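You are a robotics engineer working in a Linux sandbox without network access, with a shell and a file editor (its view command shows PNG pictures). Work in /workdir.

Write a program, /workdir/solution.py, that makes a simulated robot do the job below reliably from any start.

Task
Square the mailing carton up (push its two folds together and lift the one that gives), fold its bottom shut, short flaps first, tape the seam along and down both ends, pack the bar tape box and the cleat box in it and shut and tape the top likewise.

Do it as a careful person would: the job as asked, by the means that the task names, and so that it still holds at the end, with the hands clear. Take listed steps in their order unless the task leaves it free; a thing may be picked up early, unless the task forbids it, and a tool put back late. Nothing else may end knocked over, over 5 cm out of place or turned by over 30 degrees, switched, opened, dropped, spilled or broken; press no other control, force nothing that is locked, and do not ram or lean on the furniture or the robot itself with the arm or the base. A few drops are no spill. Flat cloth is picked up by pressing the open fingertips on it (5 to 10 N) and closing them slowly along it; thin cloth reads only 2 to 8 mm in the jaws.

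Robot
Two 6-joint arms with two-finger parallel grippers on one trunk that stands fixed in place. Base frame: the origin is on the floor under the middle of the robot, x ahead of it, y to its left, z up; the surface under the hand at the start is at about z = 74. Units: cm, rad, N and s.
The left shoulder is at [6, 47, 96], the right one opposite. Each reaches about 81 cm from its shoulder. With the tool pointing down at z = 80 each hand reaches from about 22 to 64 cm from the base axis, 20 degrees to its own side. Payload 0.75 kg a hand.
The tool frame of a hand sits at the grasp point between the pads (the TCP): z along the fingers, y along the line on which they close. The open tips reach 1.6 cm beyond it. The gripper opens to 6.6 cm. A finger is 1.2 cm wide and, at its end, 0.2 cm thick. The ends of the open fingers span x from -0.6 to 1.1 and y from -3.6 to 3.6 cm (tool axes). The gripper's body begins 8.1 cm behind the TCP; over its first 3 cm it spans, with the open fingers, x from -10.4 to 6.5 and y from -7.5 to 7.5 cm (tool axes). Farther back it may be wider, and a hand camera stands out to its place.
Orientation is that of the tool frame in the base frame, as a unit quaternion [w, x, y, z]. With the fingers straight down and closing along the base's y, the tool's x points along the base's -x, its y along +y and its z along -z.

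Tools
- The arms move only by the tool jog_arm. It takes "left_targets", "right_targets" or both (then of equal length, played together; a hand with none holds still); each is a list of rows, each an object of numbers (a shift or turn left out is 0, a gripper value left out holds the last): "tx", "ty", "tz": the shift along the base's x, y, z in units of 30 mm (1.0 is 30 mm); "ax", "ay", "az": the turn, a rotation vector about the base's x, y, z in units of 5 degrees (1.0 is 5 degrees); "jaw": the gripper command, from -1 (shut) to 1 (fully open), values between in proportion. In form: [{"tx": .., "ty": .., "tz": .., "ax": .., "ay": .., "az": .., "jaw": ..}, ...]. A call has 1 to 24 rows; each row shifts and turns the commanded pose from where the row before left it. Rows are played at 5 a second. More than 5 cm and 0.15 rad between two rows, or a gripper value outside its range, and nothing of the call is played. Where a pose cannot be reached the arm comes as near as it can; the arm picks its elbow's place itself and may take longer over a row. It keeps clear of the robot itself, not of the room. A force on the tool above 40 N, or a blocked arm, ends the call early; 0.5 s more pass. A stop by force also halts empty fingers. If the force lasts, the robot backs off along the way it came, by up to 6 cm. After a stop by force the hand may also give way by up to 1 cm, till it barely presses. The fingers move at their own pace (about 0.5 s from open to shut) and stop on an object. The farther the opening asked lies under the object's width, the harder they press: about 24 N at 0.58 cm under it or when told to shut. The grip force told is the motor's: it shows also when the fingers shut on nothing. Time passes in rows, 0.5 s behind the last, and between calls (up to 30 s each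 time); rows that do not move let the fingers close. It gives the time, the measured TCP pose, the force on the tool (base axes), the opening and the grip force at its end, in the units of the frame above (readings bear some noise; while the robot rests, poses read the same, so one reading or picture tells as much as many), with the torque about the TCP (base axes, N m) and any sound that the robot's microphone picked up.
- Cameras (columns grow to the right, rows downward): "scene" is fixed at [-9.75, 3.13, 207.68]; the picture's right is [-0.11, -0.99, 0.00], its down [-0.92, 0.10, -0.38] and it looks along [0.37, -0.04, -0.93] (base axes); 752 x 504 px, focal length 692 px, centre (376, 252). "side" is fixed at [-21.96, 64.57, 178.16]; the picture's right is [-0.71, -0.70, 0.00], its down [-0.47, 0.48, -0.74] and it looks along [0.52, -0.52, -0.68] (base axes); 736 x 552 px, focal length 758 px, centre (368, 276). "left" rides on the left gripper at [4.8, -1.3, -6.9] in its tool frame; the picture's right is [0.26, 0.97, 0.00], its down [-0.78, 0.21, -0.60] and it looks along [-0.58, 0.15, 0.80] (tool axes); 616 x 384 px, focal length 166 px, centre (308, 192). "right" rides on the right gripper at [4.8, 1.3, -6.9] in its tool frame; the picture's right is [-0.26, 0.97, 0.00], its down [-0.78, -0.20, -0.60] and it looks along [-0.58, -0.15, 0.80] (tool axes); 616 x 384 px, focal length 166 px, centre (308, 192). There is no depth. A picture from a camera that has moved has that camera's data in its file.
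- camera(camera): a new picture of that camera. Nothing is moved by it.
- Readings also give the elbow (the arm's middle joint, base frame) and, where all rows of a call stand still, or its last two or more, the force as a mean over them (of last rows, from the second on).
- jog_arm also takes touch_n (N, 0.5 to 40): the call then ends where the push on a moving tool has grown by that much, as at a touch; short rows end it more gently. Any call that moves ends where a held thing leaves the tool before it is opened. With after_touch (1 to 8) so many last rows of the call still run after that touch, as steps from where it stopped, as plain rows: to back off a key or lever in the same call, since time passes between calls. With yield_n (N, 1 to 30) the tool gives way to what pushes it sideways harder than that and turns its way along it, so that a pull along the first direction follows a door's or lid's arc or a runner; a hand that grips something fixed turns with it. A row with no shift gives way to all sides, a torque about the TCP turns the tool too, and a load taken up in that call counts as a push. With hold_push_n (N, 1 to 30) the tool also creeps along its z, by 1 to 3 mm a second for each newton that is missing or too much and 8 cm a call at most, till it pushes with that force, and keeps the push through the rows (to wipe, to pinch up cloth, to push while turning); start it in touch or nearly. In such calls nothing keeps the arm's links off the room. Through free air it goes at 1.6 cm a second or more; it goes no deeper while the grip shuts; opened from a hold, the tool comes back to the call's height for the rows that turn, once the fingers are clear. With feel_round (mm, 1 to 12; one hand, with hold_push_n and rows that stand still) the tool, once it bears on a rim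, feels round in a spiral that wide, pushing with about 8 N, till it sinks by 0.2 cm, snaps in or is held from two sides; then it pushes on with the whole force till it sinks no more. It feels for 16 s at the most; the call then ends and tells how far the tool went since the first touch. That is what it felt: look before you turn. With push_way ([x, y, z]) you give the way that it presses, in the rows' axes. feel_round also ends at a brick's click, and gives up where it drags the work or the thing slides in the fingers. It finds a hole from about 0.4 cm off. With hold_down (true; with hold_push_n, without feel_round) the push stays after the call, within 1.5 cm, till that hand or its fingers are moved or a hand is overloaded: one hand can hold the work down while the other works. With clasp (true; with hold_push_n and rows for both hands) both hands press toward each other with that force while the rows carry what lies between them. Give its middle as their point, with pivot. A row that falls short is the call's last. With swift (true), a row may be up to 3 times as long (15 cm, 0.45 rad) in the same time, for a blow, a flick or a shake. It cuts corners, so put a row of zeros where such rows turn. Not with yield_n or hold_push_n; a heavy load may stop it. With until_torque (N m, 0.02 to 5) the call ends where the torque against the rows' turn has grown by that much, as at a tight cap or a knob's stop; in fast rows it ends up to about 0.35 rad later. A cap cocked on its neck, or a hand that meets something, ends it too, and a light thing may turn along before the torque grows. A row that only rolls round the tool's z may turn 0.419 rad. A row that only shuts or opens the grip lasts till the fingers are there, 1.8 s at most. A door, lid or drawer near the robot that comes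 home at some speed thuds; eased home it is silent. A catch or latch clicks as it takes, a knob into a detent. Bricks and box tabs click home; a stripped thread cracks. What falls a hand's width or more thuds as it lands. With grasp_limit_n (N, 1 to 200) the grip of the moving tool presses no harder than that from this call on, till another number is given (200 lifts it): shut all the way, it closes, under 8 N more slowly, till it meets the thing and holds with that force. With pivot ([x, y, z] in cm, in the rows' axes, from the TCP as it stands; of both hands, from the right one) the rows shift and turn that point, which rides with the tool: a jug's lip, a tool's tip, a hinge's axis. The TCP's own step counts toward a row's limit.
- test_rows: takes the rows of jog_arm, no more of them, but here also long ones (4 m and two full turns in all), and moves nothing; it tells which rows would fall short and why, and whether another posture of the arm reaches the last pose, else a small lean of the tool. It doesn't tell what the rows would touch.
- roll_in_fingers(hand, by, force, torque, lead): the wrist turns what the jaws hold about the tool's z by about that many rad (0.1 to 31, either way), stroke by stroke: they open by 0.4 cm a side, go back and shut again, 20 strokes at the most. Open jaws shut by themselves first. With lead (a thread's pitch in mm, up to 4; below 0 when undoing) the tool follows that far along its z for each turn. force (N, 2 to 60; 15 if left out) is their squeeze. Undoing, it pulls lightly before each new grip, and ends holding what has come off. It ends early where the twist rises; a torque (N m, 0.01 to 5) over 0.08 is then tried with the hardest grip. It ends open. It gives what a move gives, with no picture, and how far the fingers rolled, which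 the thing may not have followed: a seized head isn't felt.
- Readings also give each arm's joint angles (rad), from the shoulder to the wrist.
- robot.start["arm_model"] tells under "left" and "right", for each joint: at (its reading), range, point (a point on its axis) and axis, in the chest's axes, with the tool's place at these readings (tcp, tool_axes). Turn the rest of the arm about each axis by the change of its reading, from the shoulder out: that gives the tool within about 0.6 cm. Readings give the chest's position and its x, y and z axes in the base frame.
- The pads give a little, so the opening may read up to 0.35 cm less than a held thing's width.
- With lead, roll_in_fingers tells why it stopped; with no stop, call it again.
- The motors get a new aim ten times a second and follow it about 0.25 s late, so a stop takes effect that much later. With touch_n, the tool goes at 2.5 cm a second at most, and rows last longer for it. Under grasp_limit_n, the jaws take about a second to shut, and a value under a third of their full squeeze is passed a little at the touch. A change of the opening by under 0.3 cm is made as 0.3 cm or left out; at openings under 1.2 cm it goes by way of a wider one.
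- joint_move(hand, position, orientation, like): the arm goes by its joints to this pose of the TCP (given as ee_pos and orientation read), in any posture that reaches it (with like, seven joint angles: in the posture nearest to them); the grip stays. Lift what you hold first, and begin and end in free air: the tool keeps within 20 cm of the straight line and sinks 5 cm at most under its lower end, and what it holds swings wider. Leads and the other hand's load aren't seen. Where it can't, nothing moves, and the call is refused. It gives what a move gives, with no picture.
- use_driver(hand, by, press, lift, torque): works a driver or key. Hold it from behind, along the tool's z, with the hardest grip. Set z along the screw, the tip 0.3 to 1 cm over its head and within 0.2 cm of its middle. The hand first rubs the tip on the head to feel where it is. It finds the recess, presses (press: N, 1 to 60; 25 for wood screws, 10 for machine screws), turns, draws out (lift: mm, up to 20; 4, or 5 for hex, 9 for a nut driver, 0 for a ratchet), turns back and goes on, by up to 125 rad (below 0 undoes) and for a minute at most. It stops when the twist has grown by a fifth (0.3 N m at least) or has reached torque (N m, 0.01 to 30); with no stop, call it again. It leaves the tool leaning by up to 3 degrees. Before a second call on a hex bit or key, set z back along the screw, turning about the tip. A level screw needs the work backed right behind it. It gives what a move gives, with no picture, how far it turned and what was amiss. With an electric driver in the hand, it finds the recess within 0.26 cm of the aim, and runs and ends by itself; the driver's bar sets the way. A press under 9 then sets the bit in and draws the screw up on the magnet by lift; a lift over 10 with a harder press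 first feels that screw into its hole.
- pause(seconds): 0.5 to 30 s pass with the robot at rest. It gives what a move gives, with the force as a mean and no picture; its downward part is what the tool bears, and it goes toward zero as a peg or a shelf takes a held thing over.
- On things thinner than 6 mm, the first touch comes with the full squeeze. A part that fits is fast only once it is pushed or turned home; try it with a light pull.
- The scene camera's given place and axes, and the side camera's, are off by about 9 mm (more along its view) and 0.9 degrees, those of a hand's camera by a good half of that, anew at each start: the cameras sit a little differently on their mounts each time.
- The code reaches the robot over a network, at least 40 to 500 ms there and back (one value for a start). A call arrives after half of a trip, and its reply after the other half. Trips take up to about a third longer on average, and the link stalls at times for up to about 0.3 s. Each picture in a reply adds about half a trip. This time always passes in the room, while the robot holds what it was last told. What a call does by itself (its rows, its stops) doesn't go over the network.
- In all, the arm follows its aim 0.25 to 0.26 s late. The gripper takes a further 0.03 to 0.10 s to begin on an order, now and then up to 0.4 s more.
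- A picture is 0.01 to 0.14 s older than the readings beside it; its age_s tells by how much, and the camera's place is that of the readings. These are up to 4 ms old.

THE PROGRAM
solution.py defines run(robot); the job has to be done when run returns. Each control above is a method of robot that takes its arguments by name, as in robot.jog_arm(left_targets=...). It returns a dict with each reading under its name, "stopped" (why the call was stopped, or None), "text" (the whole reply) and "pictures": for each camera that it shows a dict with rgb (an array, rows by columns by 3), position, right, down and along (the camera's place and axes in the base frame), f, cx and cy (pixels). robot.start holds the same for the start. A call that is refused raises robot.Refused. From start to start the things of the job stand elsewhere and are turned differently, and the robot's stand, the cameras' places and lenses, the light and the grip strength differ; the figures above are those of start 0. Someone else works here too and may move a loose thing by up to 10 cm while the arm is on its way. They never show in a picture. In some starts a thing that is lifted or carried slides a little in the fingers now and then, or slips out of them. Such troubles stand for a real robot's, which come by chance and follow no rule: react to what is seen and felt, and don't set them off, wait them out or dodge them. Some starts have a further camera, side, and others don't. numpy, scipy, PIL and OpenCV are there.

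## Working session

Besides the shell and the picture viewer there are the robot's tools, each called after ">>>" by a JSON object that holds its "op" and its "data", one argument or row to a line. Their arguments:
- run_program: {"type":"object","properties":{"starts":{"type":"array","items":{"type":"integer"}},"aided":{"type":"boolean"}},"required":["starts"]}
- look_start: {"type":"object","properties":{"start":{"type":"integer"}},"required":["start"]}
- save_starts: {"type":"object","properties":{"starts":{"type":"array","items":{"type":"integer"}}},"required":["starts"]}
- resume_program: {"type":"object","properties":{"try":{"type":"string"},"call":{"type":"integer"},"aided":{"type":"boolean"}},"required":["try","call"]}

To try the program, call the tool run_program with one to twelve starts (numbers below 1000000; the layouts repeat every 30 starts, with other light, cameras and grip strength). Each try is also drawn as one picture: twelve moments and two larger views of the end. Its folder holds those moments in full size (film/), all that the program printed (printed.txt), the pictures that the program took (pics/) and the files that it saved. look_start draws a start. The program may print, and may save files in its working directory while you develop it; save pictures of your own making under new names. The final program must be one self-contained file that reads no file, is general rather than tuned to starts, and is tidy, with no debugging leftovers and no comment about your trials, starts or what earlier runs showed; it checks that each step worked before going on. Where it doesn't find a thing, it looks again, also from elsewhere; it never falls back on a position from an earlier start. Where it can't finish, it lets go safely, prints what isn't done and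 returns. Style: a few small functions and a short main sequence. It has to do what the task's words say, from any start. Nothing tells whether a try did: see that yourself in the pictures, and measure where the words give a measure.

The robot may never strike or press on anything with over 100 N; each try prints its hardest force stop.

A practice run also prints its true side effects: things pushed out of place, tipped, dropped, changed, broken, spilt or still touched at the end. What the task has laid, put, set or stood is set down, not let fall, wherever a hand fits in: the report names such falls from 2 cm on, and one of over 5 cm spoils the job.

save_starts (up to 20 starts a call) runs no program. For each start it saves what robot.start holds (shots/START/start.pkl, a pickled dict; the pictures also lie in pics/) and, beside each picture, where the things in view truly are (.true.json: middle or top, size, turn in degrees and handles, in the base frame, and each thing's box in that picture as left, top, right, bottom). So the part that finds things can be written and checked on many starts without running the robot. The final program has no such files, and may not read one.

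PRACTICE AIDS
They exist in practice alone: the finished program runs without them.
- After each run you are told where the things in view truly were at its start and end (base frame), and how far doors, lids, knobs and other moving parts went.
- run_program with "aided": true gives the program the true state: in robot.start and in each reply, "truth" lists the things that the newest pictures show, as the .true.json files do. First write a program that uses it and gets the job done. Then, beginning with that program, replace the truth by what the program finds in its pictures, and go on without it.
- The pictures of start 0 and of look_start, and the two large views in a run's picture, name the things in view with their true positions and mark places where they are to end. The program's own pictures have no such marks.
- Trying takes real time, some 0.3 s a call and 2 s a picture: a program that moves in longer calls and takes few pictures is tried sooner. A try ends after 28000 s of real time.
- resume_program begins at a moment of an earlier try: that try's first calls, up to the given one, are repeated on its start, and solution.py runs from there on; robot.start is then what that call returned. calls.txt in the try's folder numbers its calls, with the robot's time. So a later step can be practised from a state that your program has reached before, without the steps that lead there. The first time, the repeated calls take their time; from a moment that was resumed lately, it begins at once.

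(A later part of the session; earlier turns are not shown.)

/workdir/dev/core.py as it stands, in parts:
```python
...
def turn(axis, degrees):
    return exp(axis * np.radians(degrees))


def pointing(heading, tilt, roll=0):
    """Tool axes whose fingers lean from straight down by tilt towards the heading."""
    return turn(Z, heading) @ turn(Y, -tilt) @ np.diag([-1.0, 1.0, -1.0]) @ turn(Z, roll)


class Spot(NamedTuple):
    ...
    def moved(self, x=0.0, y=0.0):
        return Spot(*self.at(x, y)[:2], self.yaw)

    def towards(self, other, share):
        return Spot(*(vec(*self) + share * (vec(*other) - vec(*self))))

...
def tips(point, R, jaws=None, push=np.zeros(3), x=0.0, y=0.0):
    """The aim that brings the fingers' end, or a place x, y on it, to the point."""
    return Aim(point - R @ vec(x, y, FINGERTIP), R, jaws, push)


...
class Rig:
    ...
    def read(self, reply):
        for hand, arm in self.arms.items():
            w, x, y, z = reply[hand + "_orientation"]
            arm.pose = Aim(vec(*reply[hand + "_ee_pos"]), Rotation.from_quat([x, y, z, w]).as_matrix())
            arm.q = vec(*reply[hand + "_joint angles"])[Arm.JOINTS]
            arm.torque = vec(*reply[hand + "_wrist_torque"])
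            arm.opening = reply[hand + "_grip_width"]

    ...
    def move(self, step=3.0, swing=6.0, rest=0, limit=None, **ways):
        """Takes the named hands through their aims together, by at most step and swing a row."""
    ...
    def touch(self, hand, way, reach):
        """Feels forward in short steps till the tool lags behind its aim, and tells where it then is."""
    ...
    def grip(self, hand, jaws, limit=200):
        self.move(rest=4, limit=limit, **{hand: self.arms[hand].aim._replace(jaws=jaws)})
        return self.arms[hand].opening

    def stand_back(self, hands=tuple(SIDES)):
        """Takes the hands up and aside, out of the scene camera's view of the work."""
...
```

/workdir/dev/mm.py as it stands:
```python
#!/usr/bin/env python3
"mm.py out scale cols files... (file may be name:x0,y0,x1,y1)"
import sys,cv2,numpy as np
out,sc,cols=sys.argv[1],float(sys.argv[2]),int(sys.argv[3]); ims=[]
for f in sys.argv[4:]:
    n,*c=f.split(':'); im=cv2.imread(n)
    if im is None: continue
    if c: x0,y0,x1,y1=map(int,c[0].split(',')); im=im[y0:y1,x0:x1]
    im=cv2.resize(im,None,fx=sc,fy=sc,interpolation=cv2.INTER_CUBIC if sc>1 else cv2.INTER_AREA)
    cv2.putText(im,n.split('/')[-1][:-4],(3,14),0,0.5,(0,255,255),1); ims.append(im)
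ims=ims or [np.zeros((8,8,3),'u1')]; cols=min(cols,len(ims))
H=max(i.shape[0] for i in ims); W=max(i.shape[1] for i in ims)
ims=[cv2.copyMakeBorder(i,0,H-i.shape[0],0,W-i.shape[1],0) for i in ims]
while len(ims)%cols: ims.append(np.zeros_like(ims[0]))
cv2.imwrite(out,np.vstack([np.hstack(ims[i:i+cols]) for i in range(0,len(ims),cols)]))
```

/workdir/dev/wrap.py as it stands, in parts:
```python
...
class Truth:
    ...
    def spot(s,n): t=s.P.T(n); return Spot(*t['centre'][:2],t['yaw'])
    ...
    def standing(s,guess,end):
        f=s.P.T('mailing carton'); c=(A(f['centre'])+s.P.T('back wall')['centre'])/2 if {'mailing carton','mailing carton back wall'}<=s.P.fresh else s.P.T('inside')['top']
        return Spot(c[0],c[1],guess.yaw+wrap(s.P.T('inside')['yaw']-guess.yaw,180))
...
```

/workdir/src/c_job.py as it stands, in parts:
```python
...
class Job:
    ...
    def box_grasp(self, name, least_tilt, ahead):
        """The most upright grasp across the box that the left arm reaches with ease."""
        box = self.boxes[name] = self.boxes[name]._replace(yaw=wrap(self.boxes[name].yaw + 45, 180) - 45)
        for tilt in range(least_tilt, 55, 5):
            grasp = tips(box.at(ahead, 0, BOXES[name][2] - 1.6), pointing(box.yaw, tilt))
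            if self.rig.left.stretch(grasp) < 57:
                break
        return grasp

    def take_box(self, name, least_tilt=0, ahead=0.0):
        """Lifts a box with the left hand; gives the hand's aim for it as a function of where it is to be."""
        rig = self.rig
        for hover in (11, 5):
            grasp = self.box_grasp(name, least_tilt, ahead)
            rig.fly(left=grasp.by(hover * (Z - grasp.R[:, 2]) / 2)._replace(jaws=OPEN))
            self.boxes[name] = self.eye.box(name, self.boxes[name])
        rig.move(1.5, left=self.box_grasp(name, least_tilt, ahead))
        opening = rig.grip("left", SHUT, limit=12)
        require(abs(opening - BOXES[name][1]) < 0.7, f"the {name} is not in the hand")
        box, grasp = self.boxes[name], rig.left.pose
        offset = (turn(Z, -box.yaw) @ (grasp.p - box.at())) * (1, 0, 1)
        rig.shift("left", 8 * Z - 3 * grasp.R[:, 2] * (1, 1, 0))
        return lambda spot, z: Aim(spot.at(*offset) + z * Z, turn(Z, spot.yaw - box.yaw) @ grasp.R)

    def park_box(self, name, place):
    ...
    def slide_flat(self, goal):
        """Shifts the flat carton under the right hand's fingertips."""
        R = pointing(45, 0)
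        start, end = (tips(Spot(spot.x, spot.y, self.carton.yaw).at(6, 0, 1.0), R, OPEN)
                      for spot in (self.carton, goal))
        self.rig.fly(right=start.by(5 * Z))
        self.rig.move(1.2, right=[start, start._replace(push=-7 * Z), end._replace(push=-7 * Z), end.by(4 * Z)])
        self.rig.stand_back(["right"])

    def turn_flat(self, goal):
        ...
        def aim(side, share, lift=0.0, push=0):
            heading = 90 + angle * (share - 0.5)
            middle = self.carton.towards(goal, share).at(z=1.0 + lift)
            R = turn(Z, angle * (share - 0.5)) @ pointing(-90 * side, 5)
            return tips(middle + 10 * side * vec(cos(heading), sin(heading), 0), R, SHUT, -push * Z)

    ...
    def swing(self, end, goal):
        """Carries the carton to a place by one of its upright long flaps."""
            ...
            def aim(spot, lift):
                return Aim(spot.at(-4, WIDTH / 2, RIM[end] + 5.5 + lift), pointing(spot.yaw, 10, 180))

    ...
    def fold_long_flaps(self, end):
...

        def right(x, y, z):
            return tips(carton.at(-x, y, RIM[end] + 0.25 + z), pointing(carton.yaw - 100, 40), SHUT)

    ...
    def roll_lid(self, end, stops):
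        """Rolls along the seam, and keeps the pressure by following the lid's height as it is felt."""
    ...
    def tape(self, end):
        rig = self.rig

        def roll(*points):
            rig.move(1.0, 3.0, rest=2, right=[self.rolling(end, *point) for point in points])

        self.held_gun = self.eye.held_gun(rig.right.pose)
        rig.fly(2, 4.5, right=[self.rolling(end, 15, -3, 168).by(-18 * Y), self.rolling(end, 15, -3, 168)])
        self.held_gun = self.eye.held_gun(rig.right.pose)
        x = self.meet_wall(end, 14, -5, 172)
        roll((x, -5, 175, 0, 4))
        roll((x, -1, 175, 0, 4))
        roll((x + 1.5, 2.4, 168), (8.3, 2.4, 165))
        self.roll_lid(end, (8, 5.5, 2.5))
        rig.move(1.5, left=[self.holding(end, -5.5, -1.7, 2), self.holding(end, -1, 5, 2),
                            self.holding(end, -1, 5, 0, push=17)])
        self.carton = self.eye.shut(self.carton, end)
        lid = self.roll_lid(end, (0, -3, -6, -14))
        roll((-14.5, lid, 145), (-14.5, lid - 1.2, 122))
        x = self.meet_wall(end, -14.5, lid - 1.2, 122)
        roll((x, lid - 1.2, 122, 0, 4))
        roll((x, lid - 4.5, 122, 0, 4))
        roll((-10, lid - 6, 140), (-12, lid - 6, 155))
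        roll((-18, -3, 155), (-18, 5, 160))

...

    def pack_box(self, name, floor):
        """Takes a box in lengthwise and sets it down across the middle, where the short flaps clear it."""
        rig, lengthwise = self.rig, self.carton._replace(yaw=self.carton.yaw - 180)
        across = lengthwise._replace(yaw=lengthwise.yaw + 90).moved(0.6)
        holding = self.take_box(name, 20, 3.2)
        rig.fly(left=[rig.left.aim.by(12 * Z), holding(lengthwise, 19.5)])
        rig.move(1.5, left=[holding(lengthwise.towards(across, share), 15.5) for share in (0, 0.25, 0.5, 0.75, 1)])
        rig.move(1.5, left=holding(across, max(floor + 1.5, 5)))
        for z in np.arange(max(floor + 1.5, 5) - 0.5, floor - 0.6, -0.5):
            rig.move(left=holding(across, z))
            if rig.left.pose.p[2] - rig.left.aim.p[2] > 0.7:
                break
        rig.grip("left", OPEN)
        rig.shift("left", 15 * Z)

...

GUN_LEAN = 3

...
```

```bash
cd /workdir && dev/log | cut -c1-260; d=$(dev/last); ls $d | tr '\n' ' '
```

```text
== pack 243 t 492.3 real 0
 see 252 standing (40.3, -0.7, 88.0) box [33.1, -0.4, 79.2] yaw 88 tilt 90 wall 92.6 b:90,90,90,90 t:1,0,0,0
 see 254 box (52.6, 27.1, -89.0)
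 see 256 box (52.6, 27.1, -89.0)
#261 pack_box:696 L [43.7 -0.6 94.2] d[0.1 0.2 0. ] F[-8. 15. -4.] T[-0.05 -0.01 -0.11] w5.08 box [33.1, -0.4, 79.2] yaw 88 tilt 90 wall 92.6 b:90,90,90,90 t:1,0,0,0 ([41.0, -0.5, 91.7], -3.0, 3) ([35.4, 27.0, 75.5], -89.0, 0)
#263 pack_box:697 L [43.5 -0.5 83.9] d[-0.1  0.3  0.3] F[ 1. -1.  2.] T[ 0.09  0.06 -0.02] w5.08 box [33.1, -0.4, 79.2] yaw 88 tilt 90 wall 92.6 b:90,90,90,90 t:1,0,0,0 ([40.7, -0.3, 81.3], -2.0, 3) ([35.4, 27.0, 75.5], -89.0, 0)
#265 pack_box:699 L [43.5 -0.5 83.4] d[-0.1  0.3  0.3] F[ 1. -1.  2.] T[ 0.13  0.08 -0.06] w5.08 box [33.1, -0.4, 79.2] yaw 88 tilt 90 wall 92.6 b:90,90,90,90 t:1,0,0,0 ([40.7, -0.4, 81.0], -2.0, 3) ([35.4, 27.0, 75.5], -89.0, 0)
#267 pack_box:699 L [43.4 -0.4 82.8] d[-0.2  0.4  0.2] F[ 0. -1.  1.] T[ 0.11  0.09 -0.03] w5.08 box [33.1, -0.4, 79.2] yaw 88 tilt 90 wall 92.6 b:90,90,90,90 t:1,0,0,0 ([40.7, -0.3, 80.4], -2.0, 3) ([35.4, 27.0, 75.5], -89.0, 0)
#269 pack_box:699 L [43.4 -0.4 82.3] d[-0.2  0.4  0.2] F[ 1. -1.  3.] T[0.1  0.09 0.  ] w5.08 box [33.1, -0.4, 79.2] yaw 88 tilt 90 wall 92.6 b:90,90,90,90 t:1,0,0,0 ([40.7, -0.3, 79.9], -2.0, 3) ([35.4, 27.0, 75.5], -89.0, 0)
#271 pack_box:699 L [43.4 -0.5 81.8] d[-0.1  0.3  0.2] F[ 1. -1.  2.] T[ 0.09  0.09 -0.01] w5.08 box [33.1, -0.4, 79.2] yaw 88 tilt 90 wall 92.6 b:90,90,90,90 t:1,0,0,0 ([40.7, -0.3, 79.3], -2.0, 3) ([35.4, 27.0, 75.5], -89.0, 0)
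#273 pack_box:699 L [43.4 -0.4 81.3] d[-0.2  0.4  0.2] F[ 1. -1.  2.] T[ 0.1   0.09 -0.01] w5.08 box [33.1, -0.4, 79.2] yaw 88 tilt 90 wall 92.6 b:90,90,90,90 t:1,0,0,0 ([40.7, -0.3, 78.9], -2.0, 3) ([35.4, 27.0, 75.5], -89.0, 0)
#275 pack_box:699 L [43.4 -0.5 80.8] d[-0.2  0.3  0.2] F[ 1. -1.  2.] T[ 0.09  0.06 -0.01] w5.08 box [33.1, -0.4, 79.2] yaw 88 tilt 90 wall 92.6 b:90,90,90,90 t:1,0,0,0 ([40.7, -0.3, 78.4], -2.0, 3) ([35.4, 27.0, 75.5], -89.0, 0)
#277 pack_box:699 L [43.4 -0.5 80.3] d[-0.1  0.3  0.2] F[ 2. -1.  2.] T[ 0.09  0.08 -0.01] w5.08 box [33.1, -0.4, 79.2] yaw 88 tilt 90 wall 92.6 b:90,90,90,90 t:1,0,0,0 ([40.6, -0.3, 77.8], -2.0, 3) ([35.4, 27.0, 75.5], -89.0, 0)
#279 pack_box:699 L [43.4 -0.4 79.9] d[-0.2  0.4  0.3] F[-1.  2.  3.] T[ 0.13  0.06 -0.01] w5.08 box [33.1, -0.4, 79.2] yaw 88 tilt 90 wall 92.6 b:90,90,90,90 t:1,0,0,0 ([40.6, -0.3, 77.5], -2.0, 3) ([35.4, 27.0, 75.5], -89.0, 0)
#281 pack_box:699 L [43.4 -0.5 79.8] d[-0.2  0.3  0.7] F[-2.  1.  6.] T[0.31 0.23 0.04] w5.08 box [33.1, -0.4, 79.2] yaw 88 tilt 90 wall 92.6 b:90,90,90,90 t:1,0,0,0 ([40.7, -0.4, 77.3], -2.0, 2) ([35.4, 27.0, 75.5], -89.0, 0)
#283 pack_box:702 L [43.4 -0.4 79.2] d[-0.2  0.4  0.1] F[-1.  4.  3.] T[-0.04  0.01 -0.05] w6.6 box [33.1, -0.4, 79.2] yaw 88 tilt 90 wall 92.6 b:90,90,90,90 t:1,0,0,0 ([40.7, -0.6, 77.1], -2.0, 4) ([35.4, 27.0, 75.5], -89.0, 0)
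#285 pack_box:703 L [43.5 -0.8 93.7] d[-0.1 -0.  -0.5] F[-6.  8. -3.] T[-0.04 -0.08  0.06] w6.6 box [33.1, -0.4, 79.2] yaw 88 tilt 90 wall 92.6 b:90,90,90,90 t:1,0,0,0 ([40.7, -0.5, 77.1], -1.0, 4) ([35.4, 27.0, 75.5], -89.0, 0)
 see 288 box (35.4, 27.0, -89.0)
 see 290 box (35.4, 27.0, -89.0)
#295 pack_box:696 L [44.7 -0.8 94. ] d[0.  0.1 0.1] F[-10.  14.  -2.] T[-0.05  0.03 -0.06] w0.0 box [21.2, 15.5, 81.8] yaw 10 tilt 74 wall 92.6 b:90,90,90,90 t:1,2,1,-1 ([27.5, 11.2, 76.3], -36.0, 75) ([37.4, 25.4, 75.5], -93.0, 0)
#297 pack_box:697 L [44.6 -0.6 86. ] d[-0.   0.2  0.3] F[ 2. -0.  3.] T[ 0.1   0.11 -0.02] w0.0 box [21.2, 15.5, 81.8] yaw 10 tilt 74 wall 92.6 b:90,90,90,90 t:1,2,1,-1 ([27.4, 11.2, 76.3], -36.0, 75) ([37.4, 25.4, 75.5], -93.0, 0)
#299 pack_box:699 L [44.6 -0.6 85.4] d[-0.   0.2  0.3] F[ 2. -2.  3.] T[ 0.1   0.1  -0.02] w0.0 box [21.2, 15.5, 81.8] yaw 10 tilt 74 wall 92.6 b:90,90,90,90 t:1,2,1,-1 ([27.4, 11.2, 76.3], -36.0, 75) ([37.4, 25.4, 75.5], -93.0, 0)
#301 pack_box:699 L [44.6 -0.7 84.9] d[-0.1  0.2  0.3] F[ 2. -2.  1.] T[0.07 0.11 0.  ] w0.0 box [21.2, 15.5, 81.8] yaw 10 tilt 74 wall 92.6 b:90,90,90,90 t:1,2,1,-1 ([27.4, 11.2, 76.3], -36.0, 75) ([37.4, 25.4, 75.5], -93.0, 0)
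#303 pack_box:699 L [44.6 -0.6 84.4] d[-0.1  0.2  0.3] F[ 1. -2.  3.] T[ 0.09  0.09 -0.05] w0.0 box [21.2, 15.5, 81.8] yaw 10 tilt 74 wall 92.6 b:90,90,90,90 t:1,2,1,-1 ([27.4, 11.2, 76.3], -36.0, 75) ([37.4, 25.4, 75.5], -93.0, 0)
#305 pack_box:699 L [44.6 -0.6 83.9] d[-0.1  0.3  0.3] F[ 1. -1.  3.] T[0.11 0.09 0.02] w0.0 box [21.2, 15.5, 81.8] yaw 10 tilt 74 wall 92.6 b:90,90,90,90 t:1,2,1,-1 ([27.4, 11.2, 76.3], -36.0, 75) ([37.4, 25.4, 75.5], -93.0, 0)
#307 pack_box:702 L [44.5 -0.6 83.8] d[-0.2  0.2  0.2] F[ 1. -2.  3.] T[ 0.13 -0.02  0.  ] w6.58 box [21.2, 15.5, 81.8] yaw 10 tilt 74 wall 92.6 b:90,90,90,90 t:1,2,1,-1 ([27.4, 11.2, 76.3], -36.0, 75) ([37.4, 25.4, 75.5], -93.0, 0)
SHORT left  row 8 (row 8: the arm is stretched; short by 0.6 cm and 0.0 rad)
#309 pack_box:703 L [44.5 -0.9 98.1] d[-0.1 -0.1 -0.6] F[-4.  6.  0.] T[-0.05 -0.09  0.07] w6.58 box [21.2, 15.5, 81.8] yaw 10 tilt 74 wall 92.6 b:90,90,90,90 t:1,2,1,-1 ([27.4, 11.2, 76.3], -36.0, 75) ([37.4, 25.4, 75.5], -93.0, 0)
 see 312 standing (26.7, 11.6, 10.0) box [21.2, 15.5, 81.8] yaw 10 tilt 74 wall 92.6 b:90,90,90,90 t:1,2,1,-1
end 312 real 155
252_standing.pk 252_standing.png 254_box.pk 254_box.png 256_box.pk 256_box.png 288_box.pk 288_box.png 290_box.pk 290_box.png 312_standing.pk 312_standing.png calls.txt ck_pack.n ck_pack.pkl ck_short2.n ck_short2.pkl film film.png log.txt moves.txt pics printed.txt solution.py w262.pk w262.png w264.pk w264.png w266.pk w266.png w268.pk w268.png w270.pk w270.png w272.pk w272.png w274.pk w274.png w276.pk w276.png w278.pk w278.png w280.pk w280.png w282.pk w282.png w284.pk w284.png w286.pk w286.png w296.pk w296.png w298.pk w298.png w300.pk w300.png w302.pk w302.png w304.pk w304.png w306.pk w306.png w308.pk w308.png w310.pk w310.png 
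```

```bash
cd /workdir && python3 - <<'E'
s=open('src/c_job.py').read()
s=s.replace('''        return lambda spot, z: Aim(spot.at(*offset) + z * Z, turn(Z, spot.yaw - box.yaw) @ grasp.R)
''','''
        def holding(spot, z, roll=0):
            axes = turn(Z, spot.yaw) @ turn(X, roll)
            return Aim(spot.at(z=z) + axes @ offset, axes @ turn(Z, -box.yaw) @ grasp.R)
        return holding
''')
a=s.index('    def pack_box('); b=s.index('GUN_LEAN = 3')
s=s[:a]+'''    def pack_box(self, name, aside, roll):
        """Takes a box in lengthwise, turns it across and sets it down; the hand leans to get near an end."""
        rig, lengthwise = self.rig, self.carton._replace(yaw=self.carton.yaw - 180)
        across = lengthwise._replace(yaw=lengthwise.yaw + 90).moved(0.5)
        place, floor = across.moved(0, aside), 2 * BOARD + BOXES[name][1] / 2 * abs(sin(roll))
        holding = self.take_box(name, 20, 3.2)
        rig.fly(left=[rig.left.aim.by(12 * Z), holding(lengthwise, 19.5)])
        rig.move(1.5, left=[holding(lengthwise.towards(across, share), 15) for share in (0, 0.25, 0.5, 0.75, 1)]
                 + [holding(across, 6), holding(place, floor + 2, roll)])
        rig.move(0.6, left=holding(place, floor - 0.3, roll))
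        rig.grip("left", OPEN)
        rig.move(1.5, left=[holding(place, 4.5, roll), holding(across, 8), holding(across, 19.5)])
        rig.stand_back(["left"])
        self.carton = self.eye.standing(self.carton, "top")

    def pack(self):
        self.swing("top", self.short_place._replace(y=0))
        self.pack_box("cleat box", -5, -20)
        self.pack_box("bar tape box", 0.8, 0)


'''+s[b:]
open('src/c_job.py','w').write(s)
E
dev/prep from=069:pack to=gun2 watch=pack_box,short2,long2
```

```text
resume 069_start1 call 243
```

>>> {"op": "resume_program", "data": {
  "try": "069_start1",
  "call": 243,
  "aided": true
}}

```text
start 1: the program ran to its end; ended at 659 s after 85 calls; force stops 0; side effects: mail carton back top is still touched; mail carton front top is still touched; picture: runs/074_start1/film.png
truly, at the start (base frame, cm): mailing carton middle [45.1, -15.7, 74.2], turned -55.0 degrees; bar tape box middle [57.0, 7.0, 76.5], turned -90.0 degrees; mailing carton inside top [41.4, -18.3, 81.3], turned -55.0 degrees; cleat box middle [42.5, 4.6, 75.5], turned -46.0 degrees; mailing carton back bottom flap middle [46.1, -32.2, 75.1], turned to 0.0 degrees (shut 90.0, open 0.0); mailing carton back wall middle [53.2, -27.2, 75.1], turned to 178.0 degrees (shut 90.0, open 0.0); mailing carton front bottom flap middle [38.0, -20.7, 74.2], turned to 0.0 degrees (shut 90.0, open 0.0); mailing carton left bottom flap middle [36.6, -18.0, 74.8], turned to 0.0 degrees (shut 90.0, open 0.0); mailing carton left wall middle [43.3, -13.3, 74.8], turned to 2.0 degrees (shut 90.0, open 0.0); mailing carton back top flap middle [60.2, -22.2, 75.1], turned to 0.0 degrees (shut 90.0, open 0.0); red tape gun middle [53.7, -53.2, 76.9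], turned 15.0 degrees; mailing carton front top flap middle [52.1, -10.8, 74.2], turned to 0.0 degrees (shut 90.0, open 0.0); mailing carton left top flap middle [50.1, -8.5, 74.8], turned to 0.0 degrees (shut 90.0, open 0.0)
truly, at the end (base frame, cm): mailing carton middle [41.8, -26.0, 79.2], turned -180.0 degrees; bar tape box middle [41.1, -18.3, 77.1], turned 92.0 degrees; mailing carton right top flap middle [35.5, -19.0, 83.9], turned to 90.8 degrees (shut 90.0, open 0.0); mailing carton back top flap middle [42.4, -15.2, 84.3], turned to 90.4 degrees (shut 90.0, open 0.0); mailing carton front top flap middle [41.8, -22.4, 84.3], turned to 89.8 degrees (shut 90.0, open 0.0); mailing carton right wall middle [31.9, -18.8, 79.2], turned to 92.5 degrees (shut 90.0, open 0.0); mailing carton back wall middle [42.4, -11.6, 79.2], turned to 87.5 degrees (shut 90.0, open 0.0); mailing carton left top flap middle [48.7, -18.7, 83.8], turned to 91.3 degrees (shut 90.0, open 0.0); mailing carton right bottom flap middle [35.5, -19.0, 74.5], turned to 89.8 degrees (shut 90.0, open 0.0); mailing carton front bottom flap middle [41.8, -22.4, 74.2], turned to 90.1 degrees (shut 90.0, open 0.0); mailing carton left wall middle [52.3, -18.8, 79.2], turned to 92.5 degrees (shut 90.0, open 0.0); mailing carton left bottom flap middle [48.7, -18.7, 74.5], turned to 89.8 degrees (shut 90.0, open 0.0); red tape gun middle [54.1, -53.6, 76.9], turned 13.0 degrees
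truly, parts that move: mailing carton back bottom flap turns from 90 (shut) to 0 (open) degrees: 0 at the start, 0 to 90.3 on the way, 90.2 at the end; mailing carton back wall turns from 90 (shut) to 0 (open) degrees: 178 at the start, 87.4 to 178 on the way, 87.5 at the end; mailing carton front bottom flap turns from 90 (shut) to 0 (open) degrees: 0 at the start, 0 to 90.2 on the way, 90.1 at the end; mailing carton left bottom flap turns from 90 (shut) to 0 (open) degrees: 0 at the start, 0 to 90 on the way, 89.8 at the end; mailing carton left wall turns from 90 (shut) to 0 (open) degrees: 2 at the start, 2 to 92.6 on the way, 92.5 at the end; mailing carton back top flap turns from 90 (shut) to 0 (open) degrees: 0 at the start, -0.6 to 90.4 on the way, 90.4 at the end; mailing carton front top flap turns from 90 (shut) to 0 (open) degrees: 0 at the start, -6.9 to 90.4 on the way, 89.8 at the end; mailing carton left top flap turns from 90 (shut) to 0 (open) degrees: 0 at the start, 0 to 156.5 on the way, 91.3 at the end
```

```bash
cd /workdir && dev/log | cut -c1-330; d=$(dev/last); python3 dev/mm.py m.png 1.6 5 $(for f in $d/*_standing.png $d/*_shut.png; do echo $f:230,110,470,350; done)
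```

```text
== pack 243 t 492.3 real 0
 see 252 standing (40.2, -0.6, 88.0) box [33.0, -0.3, 79.2] yaw 88 tilt 90 wall 92.6 b:90,90,90,90 t:1,0,0,0
 see 254 box (35.4, 27.0, -89.0)
 see 256 box (35.4, 27.0, -89.0)
#262 pack_box:701 L [42.9 -4.4 80.1] d[-0.3  0.3 -0.1] F[  7. -10.  -1.] T[ 0.29 -0.19  0.04] w4.7 box [33.0, -0.3, 79.3] yaw 88 tilt 90 wall 92.6 b:90,90,90,90 t:1,0,0,0 ([52.6, 27.1, 76.5], -89.0, 0) ([40.6, -4.8, 78.9], -1.0, 22)
#264 pack_box:703 L [43.8 -4.7 80.2] d[0.6 0.  2.2] F[-1.  4. 14.] T[ 0.87 -0.46  0.07] w4.7 box [33.2, -0.3, 79.6] yaw 88 tilt 92 wall 92.6 b:90,90,90,90 t:1,0,0,0 ([52.6, 27.1, 76.5], -89.0, 0) ([41.5, -5.0, 78.8], -2.0, 23)
#266 pack_box:704 L [43.8 -4.8 80.2] d[ 0.6 -0.   2.2] F[-5.  7. 12.] T[ 0.67 -0.6   0.06] w6.6 box [33.2, -0.3, 79.6] yaw 88 tilt 92 wall 92.6 b:90,90,90,90 t:1,0,0,-1 ([52.6, 27.1, 76.5], -89.0, 0) ([41.6, -5.1, 76.4], -3.0, 2)
#268 pack_box:705 L [43.3 -0.8 96.3] d[-0.  -0.1 -0.2] F[-7. 12. -4.] T[-0.05 -0.08  0.08] w6.6 box [33.0, -0.3, 79.2] yaw 88 tilt 90 wall 92.6 b:90,90,90,90 t:1,0,0,-1 ([52.6, 27.1, 76.5], -89.0, 0) ([41.6, -5.1, 76.2], -3.0, 0)
 see 271 standing (40.2, -0.6, 88.0) box [33.0, -0.3, 79.2] yaw 88 tilt 90 wall 92.6 b:90,90,90,90 t:1,0,0,-1
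 see 273 box (52.6, 27.1, -89.0)
 see 275 box (52.6, 27.1, -89.0)
#281 pack_box:701 L [43.6  0.5 81.7] d[0.  0.4 0.3] F[ 0. -2.  3.] T[ 0.05  0.09 -0.01] w5.08 box [33.0, -0.3, 79.2] yaw 88 tilt 90 wall 92.6 b:90,90,90,90 t:1,0,0,-1 ([40.6, 0.6, 79.2], -2.0, 3) ([41.6, -5.1, 76.2], -3.0, 0)
#283 pack_box:703 L [43.6  0.5 79.8] d[0.1 0.4 0.7] F[-3.  2.  6.] T[0.28 0.24 0.04] w5.08 box [33.0, -0.3, 79.2] yaw 88 tilt 90 wall 92.6 b:90,90,90,90 t:1,0,0,-1 ([40.8, 0.6, 77.3], -1.0, 2) ([41.6, -5.1, 76.2], -3.0, 0)
#285 pack_box:704 L [43.6  0.6 79.4] d[0.  0.6 0.3] F[-6.  9.  4.] T[-0.12 -0.07 -0.11] w6.58 box [33.0, -0.3, 79.2] yaw 88 tilt 90 wall 92.6 b:90,90,90,90 t:1,0,0,-1 ([40.8, 0.3, 77.1], -1.0, 5) ([41.6, -5.1, 76.3], -3.0, 2)
#287 pack_box:705 L [43.8 -0.7 98.4] d[ 0.3 -0.   0.2] F[-9. 14. -4.] T[-0.04 -0.11  0.09] w6.6 box [33.0, -0.3, 79.2] yaw 88 tilt 90 wall 92.6 b:90,90,90,90 t:1,0,0,-1 ([40.8, 0.3, 77.1], 0.0, 5) ([41.6, -5.1, 76.2], -3.0, 0)
 see 290 standing (40.2, -0.6, 88.0) box [33.0, -0.3, 79.2] yaw 88 tilt 90 wall 92.6 b:90,90,90,90 t:1,0,0,-1
== short2 290 t 587.9 real 126
#292 fold_short_flaps:550 L [42.8  8.4 83. ] d[ 0.2 -0.2  0.5] F[ 2. -0.  6.] T[-0.08  0.06 -0.01] w6.6 R [ 42.2 -10.   82.8] d[ 0.3 -0.1  0.3] F[2. 1. 6.] T[0.03 0.07 0.  ] w6.6 box [33.6, 0.3, 79.2] yaw 87 tilt 90 wall 92.6 b:90,90,90,90 t:119,114,0,-1 ([41.4, 0.8, 77.1], -1.0, 5) ([42.1, -4.6, 76.2], -4.0, 0)
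#294 fold_short_flaps:552 L [42.7  9.  82.6] d[ 0.1 -0.1  0.1] F[ 5. -7. -0.] T[-0.05 -0.13  0.01] w1.78 R [ 42.1 -10.6  82.4] d[ 0.2 -0.2 -0.1] F[ 5.  7. -0.] T[-0.15  0.11 -0.08] w1.88 box [33.6, 0.1, 79.2] yaw 87 tilt 90 wall 92.6 b:90,90,90,90 t:153,153,0,-1 ([41.3, 0.4, 77.1], -1.0, 4) ([42.0, -4.9, 76.2], -3.0, 0)
#297 fold_short_flaps:554 L [42.6  8.7 82.6] d[0.  0.1 0.1] F[-5.  6.  3.] T[-0.13 -0.05  0.  ] w6.56 R [ 42.1 -10.   82.5] d[ 0.1 -0.1 -0. ] F[-4. -7.  3.] T[ 0.07 -0.07  0.1 ] w6.6 box [33.6, 0.2, 79.2] yaw 87 tilt 90 wall 92.6 b:90,90,90,90 t:122,120,0,-1 ([41.3, 0.4, 77.1], -1.0, 4) ([42.0, -4.8, 76.2], -4.0, 0)
#299 fold_short_flaps:555 L [42.7  9.4 95.2] d[ 0.  -0.1 -0.7] F[-0.  0. -4.] T[-0.06 -0.1   0.09] w6.56 R [ 41.9 -10.7  95.2] d[-0.1  0.2 -0.6] F[-0.  1. -4.] T[ 0.05 -0.06 -0.12] w6.6 box [33.5, 0.2, 79.2] yaw 87 tilt 90 wall 92.6 b:90,90,90,90 t:91,90,-0,-1 ([41.2, 0.5, 77.1], -1.0, 4) ([41.9, -4.8, 76.2], -3.0, 0)
 see 302 standing (40.7, -0.2, 87.0) box [33.5, 0.2, 79.2] yaw 87 tilt 90 wall 92.6 b:90,90,90,90 t:91,90,-0,-1
== long2 302 t 611.3 real 158
#304 swing:528 R [33.4 -3.7 90. ] d[-0.1  0.1  0.1] F[0. 1. 4.] T[-0.11  0.03 -0.12] w4.5 box [33.5, 0.2, 79.2] yaw 87 tilt 90 wall 92.6 b:90,90,90,90 t:91,90,-0,-1
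#306 swing:529 R [33.4 -3.7 89.9] d[-0.1  0.1  0.1] F[0. 0. 4.] T[-0.07  0.01  0.19] w0.24 box [33.5, 0.2, 79.2] yaw 86 tilt 90 wall 92.6 b:90,90,90,90 t:91,90,0,-1
#308 swing:530 R [ 43.8 -26.9  91.4] d[-0.1  0.1  0.1] F[-8. -3. -4.] T[-0.13 -0.12 -0.13] w0.24 box [40.1, -27.0, 80.7] yaw 177 tilt 96 wall 92.6 b:90,90,90,90 t:91,90,-7,-1
#310 swing:531 R [ 43.9 -27.   90.1] d[-0.1  0.   0.3] F[1. 1. 3.] T[-0.17  0.2  -0.03] w0.22 box [40.2, -26.6, 79.3] yaw 177 tilt 90 wall 92.5 b:90,90,90,90 t:91,90,-2,-1
#312 swing:532 R [ 44.  -27.   90.1] d[-0.  -0.   0.2] F[ 1. -1. -0.] T[0.02 0.08 0.04] w3.32 box [40.2, -26.6, 79.2] yaw 177 tilt 90 wall 92.5 b:90,90,90,90 t:91,90,-1,-1
#314 swing:533 R [ 44.1 -26.9  94.8] d[ 0.1  0.1 -0.1] F[ 1.  1. -4.] T[ 0.04 -0.07  0.07] w3.32 box [40.2, -26.6, 79.2] yaw 177 tilt 90 wall 92.5 b:90,90,90,90 t:91,90,-1,-1
 see 317 standing (40.9, -19.5, 177.0) box [40.2, -26.6, 79.2] yaw 177 tilt 90 wall 92.5 b:90,90,90,90 t:91,90,-1,-1
#319 fold_long_flaps:576 L [ 41.2 -14.   87.9] d[1.8 0.1 2. ] F[ 4. -2. 10.] T[-0.12  0.25  0.1 ] w6.56 R [ 37.2 -22.6  86.9] d[0.7 0.2 0.8] F[ 4.  3. 10.] T[0.06 0.07 0.03] w0.0 box [40.0, -26.4, 79.2] yaw 176 tilt 90 wall 92.5 b:90,90,90,90 t:91,90,81,59
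#321 fold_long_flaps:577 R [ 38.6 -22.2  86.2] d[-0.9  1.6  1.3] F[-18.  -3.  22.] T[-0.08  0.2  -0.24] w0.0 box [41.4, -26.0, 79.2] yaw 180 tilt 90 wall 92.5 b:90,90,90,90 t:91,90,90,63
#323 fold_long_flaps:578 L [ 38.1 -18.5  85.6] d[ 0.4 -0.3 -0. ] F[-6. 14. 23.] T[-0.21 -0.73  0.06] w6.56 box [41.8, -26.0, 79.2] yaw -180 tilt 90 wall 92.5 b:90,90,90,90 t:91,91,90,90
#325 fold_long_flaps:580 R [ 38.1 -32.1  97.7] d[ 0.1  0.2 -0.2] F[-0.  1. -5.] T[ 0.04 -0.08  0.04] w0.0 box [41.8, -26.0, 79.2] yaw -180 tilt 90 wall 92.5 b:90,90,90,90 t:91,91,90,90
 see 328 shut (42.1, -18.8, 180.0) box [41.8, -26.0, 79.2] yaw -180 tilt 90 wall 92.5 b:90,90,90,90 t:91,91,90,90
end 328 real 226
```

View /workdir/m.png

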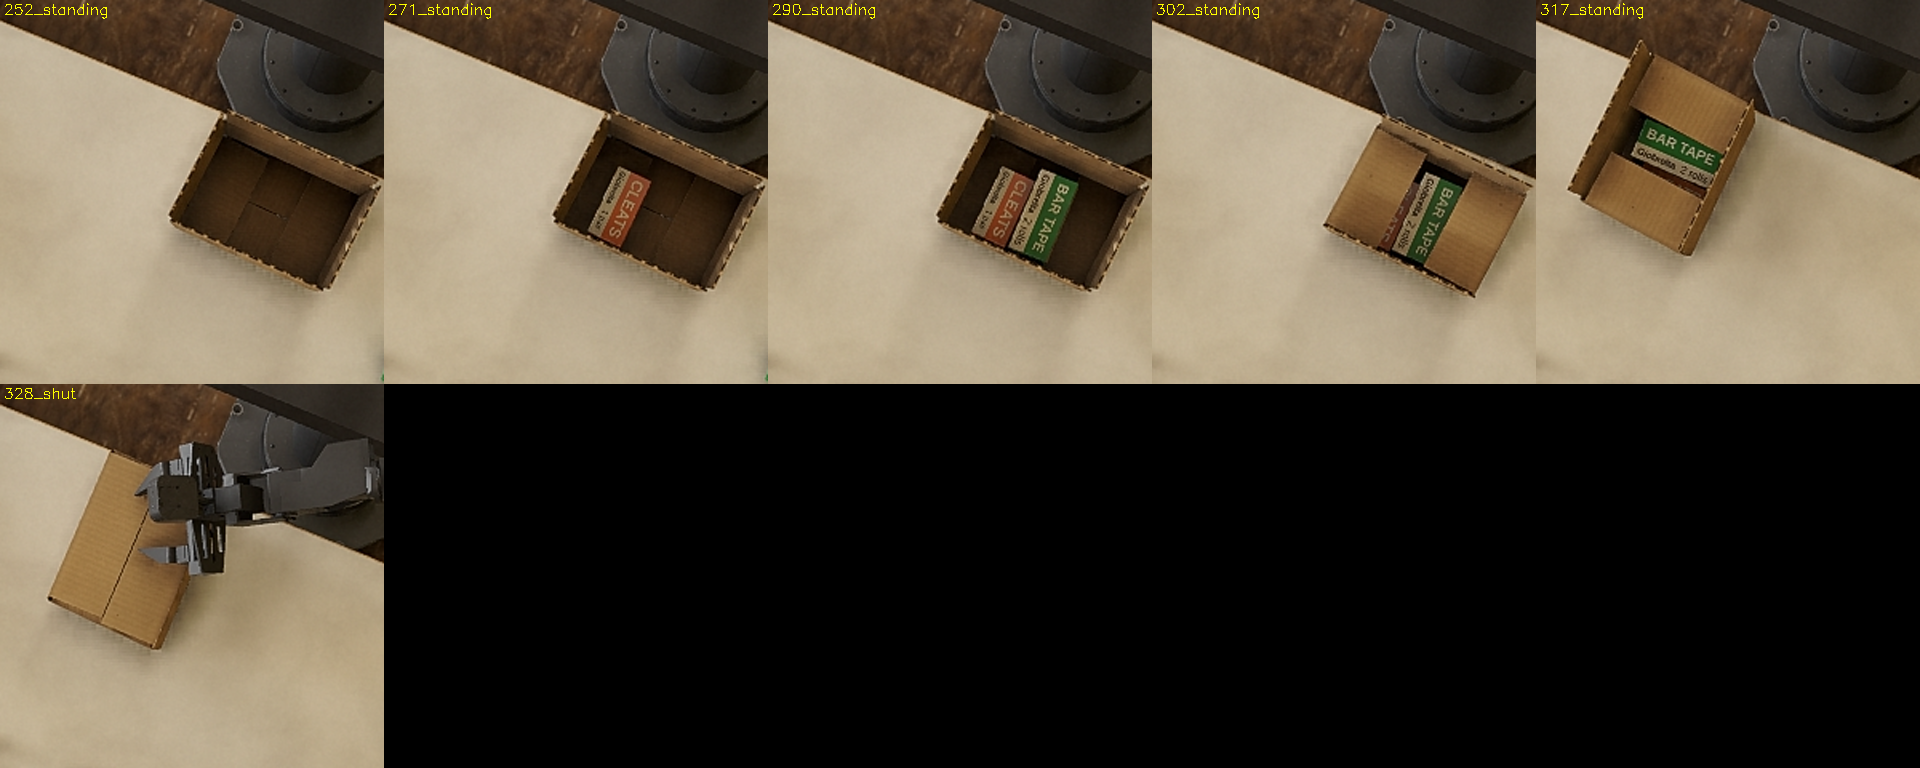

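```bash
cd /workdir && grep fold_long runs/064_start1/moves.txt | cut -c1-220; grep fold_long runs/074_start1/moves.txt | cut -c1-220; d=runs/074_start1; python3 dev/mm.py m.png 1.9 3 $(for f in $d/w320.png $d/w322.png $d/w324.png; do echo $f:160,40,480,350; done)
```

```text
#131 fold_long_flaps:571 L [39.8 -6.4 96.3] d[-0.1  0.2 -1.4] F[-5.  8.  0.] T[ 0.06  0.09 -0.07] w6.58 R [ 36.5 -30.2  97.6] d[ 0.  -0.  -0.3] F[ 0. -0.  2.] T[-0.04  0.09 -0.01] w0.0
#132 fold_long_flaps:573 L [ 41.1 -13.9  94.7] d[1.5 0.3 2. ] F[ 4. -2.  9.] T[-0.1   0.25  0.01] w6.56 R [ 37.6 -22.8  93.8] d[ 0.8 -0.1  0.8] F[ 5.  2. 10.] T[0.06 0.04 0.01] w0.0
#134 fold_long_flaps:574 R [ 39.  -22.5  93. ] d[-0.7  1.3  1.4] F[-16.  -3.  18.] T[-0.07  0.08 -0.16] w0.0
#136 fold_long_flaps:575 L [ 38.  -18.5  92.5] d[ 0.  -0.3  0.2] F[-3.  7. 19.] T[ 0.21 -0.45  0.07] w6.58
#138 fold_long_flaps:577 R [ 38.6 -32.1 104.5] d[ 0.1  0.2 -0.1] F[ 0.  1. -4.] T[ 0.07 -0.07  0.02] w0.0
#140 fold_long_flaps:578 R [ 30.1 -40.  103.3] d[0.1 0.  0.3] F[5. 0. 2.] T[0.01 0.   0.11] w0.0
#318 fold_long_flaps:574 L [39.5 -6.4 89.5] d[-0.3  0.3 -1.4] F[-6.  6.  3.] T[ 0.07  0.1  -0.04] w6.56 R [ 36.  -30.5  90.9] d[-0.2 -0.3 -0.2] F[1. 0. 3.] T[-0.02  0.09 -0.02] w0.0
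#319 fold_long_flaps:576 L [ 41.2 -14.   87.9] d[1.8 0.1 2. ] F[ 4. -2. 10.] T[-0.12  0.25  0.1 ] w6.56 R [ 37.2 -22.6  86.9] d[0.7 0.2 0.8] F[ 4.  3. 10.] T[0.06 0.07 0.03] w0.0
#321 fold_long_flaps:577 R [ 38.6 -22.2  86.2] d[-0.9  1.6  1.3] F[-18.  -3.  22.] T[-0.08  0.2  -0.24] w0.0
#323 fold_long_flaps:578 L [ 38.1 -18.5  85.6] d[ 0.4 -0.3 -0. ] F[-6. 14. 23.] T[-0.21 -0.73  0.06] w6.56
#325 fold_long_flaps:580 R [ 38.1 -32.1  97.7] d[ 0.1  0.2 -0.2] F[-0.  1. -5.] T[ 0.04 -0.08  0.04] w0.0
#327 fold_long_flaps:581 R [ 30.2 -40.  103.2] d[0.2 0.  0.2] F[ 5. -0.  2.] T[ 0.06 -0.06  0.09] w0.0
```

View /workdir/m.png

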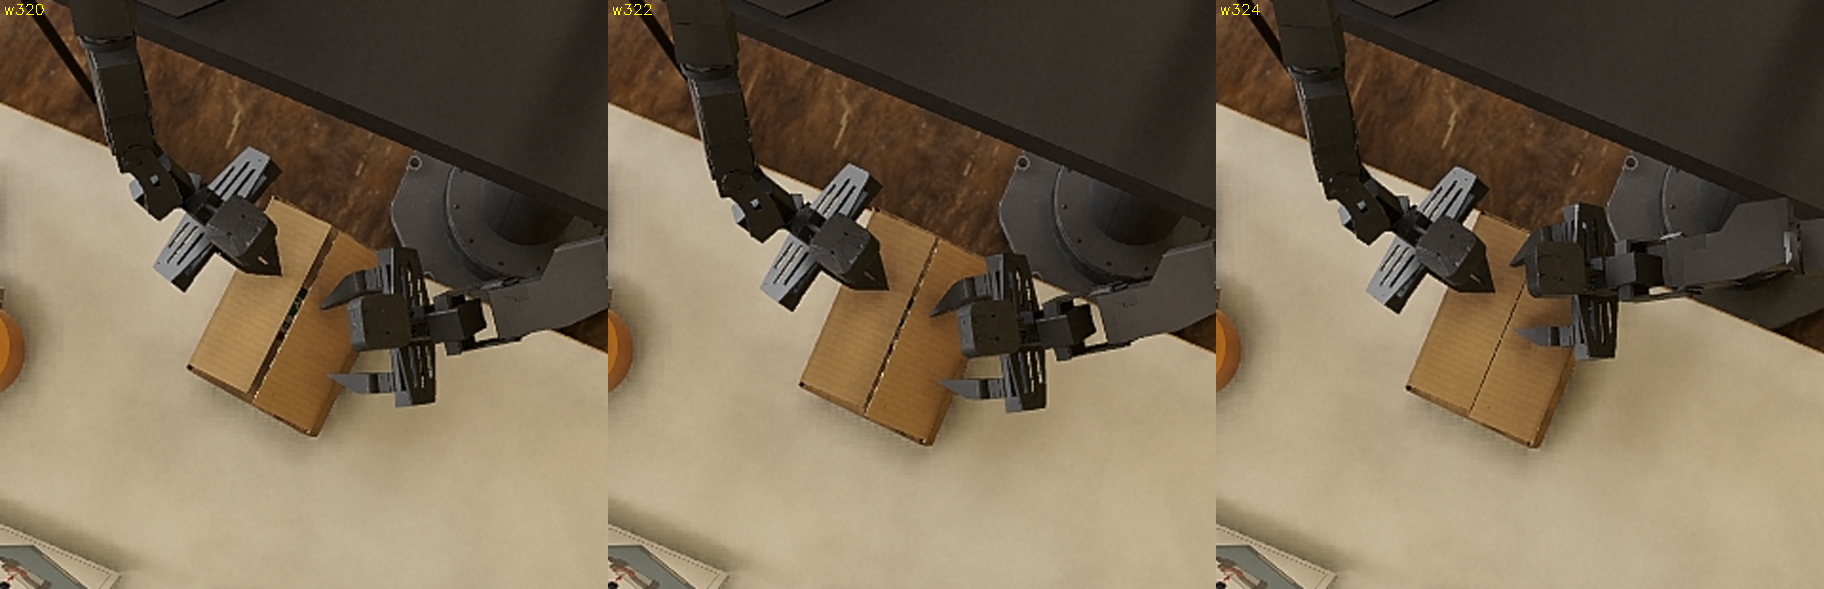

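```bash
cd /workdir && python3 - <<'E'
s=open('src/c_job.py').read()
a=s.index('        def right(x, y, z):'); b=s.index('        rig.stand_back(["right"])\n        self.carton = self.eye.shut(carton, end)')
s=s[:a]+'''        def right(x, y, z, push=0):
            return tips(carton.at(-x, y, RIM[end] + 0.25 + z), pointing(carton.yaw - 100, 40), SHUT, -push * Z)

        arc = [(WIDTH / 2 - 5.3 * sin(a) - 0.3 * cos(a), 5.3 * cos(a) - 0.3 * sin(a), a / 15) for a in (20, 40, 60)]
        arc.append((2.8, 0.3, 5))
        rig.fly(left=[self.holding(end, 0.5, 15, 12), self.holding(end, 0.5, 10, 5.3)],
                right=[right(0.5, 11, 12), right(0.5, 10, 5.3)])
        rig.move(1.0, left=[self.holding(end, 0.5, *p) for p in arc], right=[right(0.5, *p) for p in arc])
        rig.move(1.0, right=right(0.8, 3.5, 0, 12))
        rig.move(1.0, left=[self.holding(end, -3, 1.5, 0.5, 3), self.holding(end, -3.5, -1.7, 0.4),
                            self.holding(end, -3.5, -1.7, 0, 20)])
        rig.move(right=[right(0.8, 5, 3), right(0, 12, 12)])
'''+s[b:]
s=s.replace('''        self.roll_lid(end, (8, 5.5, 2.5))
        rig.move(1.5, left=[self.holding(end, -5.5, -1.7, 2), self.holding(end, -1, 5, 2),
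                            self.holding(end, -1, 5, 0, push=17)])''','''        self.roll_lid(end, (8, 5))
        rig.move(1.5, left=[self.holding(end, -3.5, -1.7, 2), self.holding(end, -1, 5, 2),
                            self.holding(end, -1, 5, 0, 20)])''')
s=s.replace("self.roll_lid(end, (0, -3, -6, -14))","self.roll_lid(end, (2, -2, -6, -14))")
a=s.index('    def pack_box('); b=s.index('GUN_LEAN = 3')
s=s[:a]+'''    def pack_box(self, name, entry, aside, roll):
        """Takes a box in lengthwise, turns it across and sets it down; the hand leans to get near an end."""
        rig, (length, width, _) = self.rig, BOXES[name]
        lengthwise = self.carton._replace(yaw=self.carton.yaw - 180)
        across = lengthwise._replace(yaw=lengthwise.yaw + 90).moved((WIDTH - length) / 2 - 1)
        inside, place, floor = across.moved(0, entry), across.moved(0, aside), 2 * BOARD + width / 2 * abs(sin(roll))
        holding = self.take_box(name, 25, 3.3)
        rig.fly(left=[rig.left.aim.by(12 * Z), holding(lengthwise, 19.5)])
        rig.move(1.5, left=[holding(lengthwise.towards(across, share), 15) for share in (0, 0.25, 0.5, 0.75, 1)]
                 + [holding(inside, 6), holding(inside, floor + 1.7, roll / 2), holding(place, floor + 1.7, roll)])
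        rig.touch("left", -Z, 3)
        rig.grip("left", OPEN)
        rig.move(1.5, left=[holding(place, 4.5, roll), holding(across, 8), holding(across, 19.5)])
        rig.stand_back(["left"])
        self.carton = self.eye.standing(self.carton, "top")

    def pack(self):
        self.swing("top", self.short_place._replace(y=0))
        self.pack_box("cleat box", -2, -4.9, -18)
        self.pack_box("bar tape box", 1.5, 0.5, 0)


'''+s[b:]
s=s.replace("BOXES[name][2] - 1.6), pointing(box.yaw, tilt))","BOXES[name][2] - 1.4), pointing(box.yaw, tilt))")
open('src/c_job.py','w').write(s)
E
dev/prep from=069:pack watch=long2,tape2 inspect=top
```

```text
resume 069_start1 call 243
```

>>> {"op": "resume_program", "data": {
  "try": "069_start1",
  "call": 243,
  "aided": true
}}

```text
start 1: the program ran to its end; ended at 830 s after 167 calls; force stops 0; side effects: none; picture: runs/075_start1/film.png
truly, at the start (base frame, cm): mailing carton middle [45.1, -15.7, 74.2], turned -55.0 degrees; bar tape box middle [57.0, 7.0, 76.5], turned -90.0 degrees; mailing carton inside top [41.4, -18.3, 81.3], turned -55.0 degrees; cleat box middle [42.5, 4.6, 75.5], turned -46.0 degrees; mailing carton back bottom flap middle [46.1, -32.2, 75.1], turned to 0.0 degrees (shut 90.0, open 0.0); mailing carton back wall middle [53.2, -27.2, 75.1], turned to 178.0 degrees (shut 90.0, open 0.0); mailing carton front bottom flap middle [38.0, -20.7, 74.2], turned to 0.0 degrees (shut 90.0, open 0.0); mailing carton left bottom flap middle [36.6, -18.0, 74.8], turned to 0.0 degrees (shut 90.0, open 0.0); mailing carton left wall middle [43.3, -13.3, 74.8], turned to 2.0 degrees (shut 90.0, open 0.0); mailing carton back top flap middle [60.2, -22.2, 75.1], turned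 to 0.0 degrees (shut 90.0, open 0.0); red tape gun middle [53.7, -53.2, 76.9], turned 15.0 degrees; mailing carton front top flap middle [52.1, -10.8, 74.2], turned to 0.0 degrees (shut 90.0, open 0.0); mailing carton left top flap middle [50.1, -8.5, 74.8], turned to 0.0 degrees (shut 90.0, open 0.0)
truly, at the end (base frame, cm): mailing carton middle [39.7, -26.6, 79.2], turned 177.0 degrees; bar tape box middle [39.6, -19.1, 77.1], turned 89.0 degrees; mailing carton front top flap middle [39.9, -23.0, 84.3], turned to 90.2 degrees (shut 90.0, open 0.0); mailing carton right top flap middle [33.8, -19.2, 83.9], turned to 90.1 degrees (shut 90.0, open 0.0); mailing carton right wall middle [30.3, -18.8, 79.2], turned to 92.5 degrees (shut 90.0, open 0.0); mailing carton back top flap middle [41.0, -15.8, 84.3], turned to 90.3 degrees (shut 90.0, open 0.0); mailing carton left top flap middle [47.0, -19.6, 83.9], turned to 90.0 degrees (shut 90.0, open 0.0); mailing carton front bottom flap middle [39.9, -23.0, 74.2], turned to 90.0 degrees (shut 90.0, open 0.0); mailing carton right bottom flap middle [33.8, -19.2, 74.5], turned to 89.7 degrees (shut 90.0, open 0.0); mailing carton left wall middle [50.6, -20.0, 79.2], turned to 92.5 degrees (shut 90.0, open 0.0); mailing carton back wall middle [41.2, -12.3, 79.2], turned to 87.5 degrees (shut 90.0, open 0.0); mailing carton left bottom flap middle [47.0, -19.6, 74.5], turned to 89.7 degrees (shut 90.0, open 0.0); red tape gun middle [54.4, -53.7, 76.9], turned 13.0 degrees
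truly, parts that move: mailing carton back bottom flap turns from 90 (shut) to 0 (open) degrees: 0 at the start, 0 to 90.3 on the way, 90.1 at the end; mailing carton back wall turns from 90 (shut) to 0 (open) degrees: 178 at the start, 87.4 to 178 on the way, 87.5 at the end; mailing carton front bottom flap turns from 90 (shut) to 0 (open) degrees: 0 at the start, 0 to 90.2 on the way, 90 at the end; mailing carton left bottom flap turns from 90 (shut) to 0 (open) degrees: 0 at the start, 0 to 90 on the way, 89.7 at the end; mailing carton left wall turns from 90 (shut) to 0 (open) degrees: 2 at the start, 2 to 92.6 on the way, 92.5 at the end; mailing carton back top flap turns from 90 (shut) to 0 (open) degrees: 0 at the start, -0.7 to 90.4 on the way, 90.3 at the end; mailing carton front top flap turns from 90 (shut) to 0 (open) degrees: 0 at the start, -7 to 90.4 on the way, 90.2 at the end; mailing carton left top flap turns from 90 (shut) to 0 (open) degrees: 0 at the start, 0 to 149.8 on the way, 90 at the end
```

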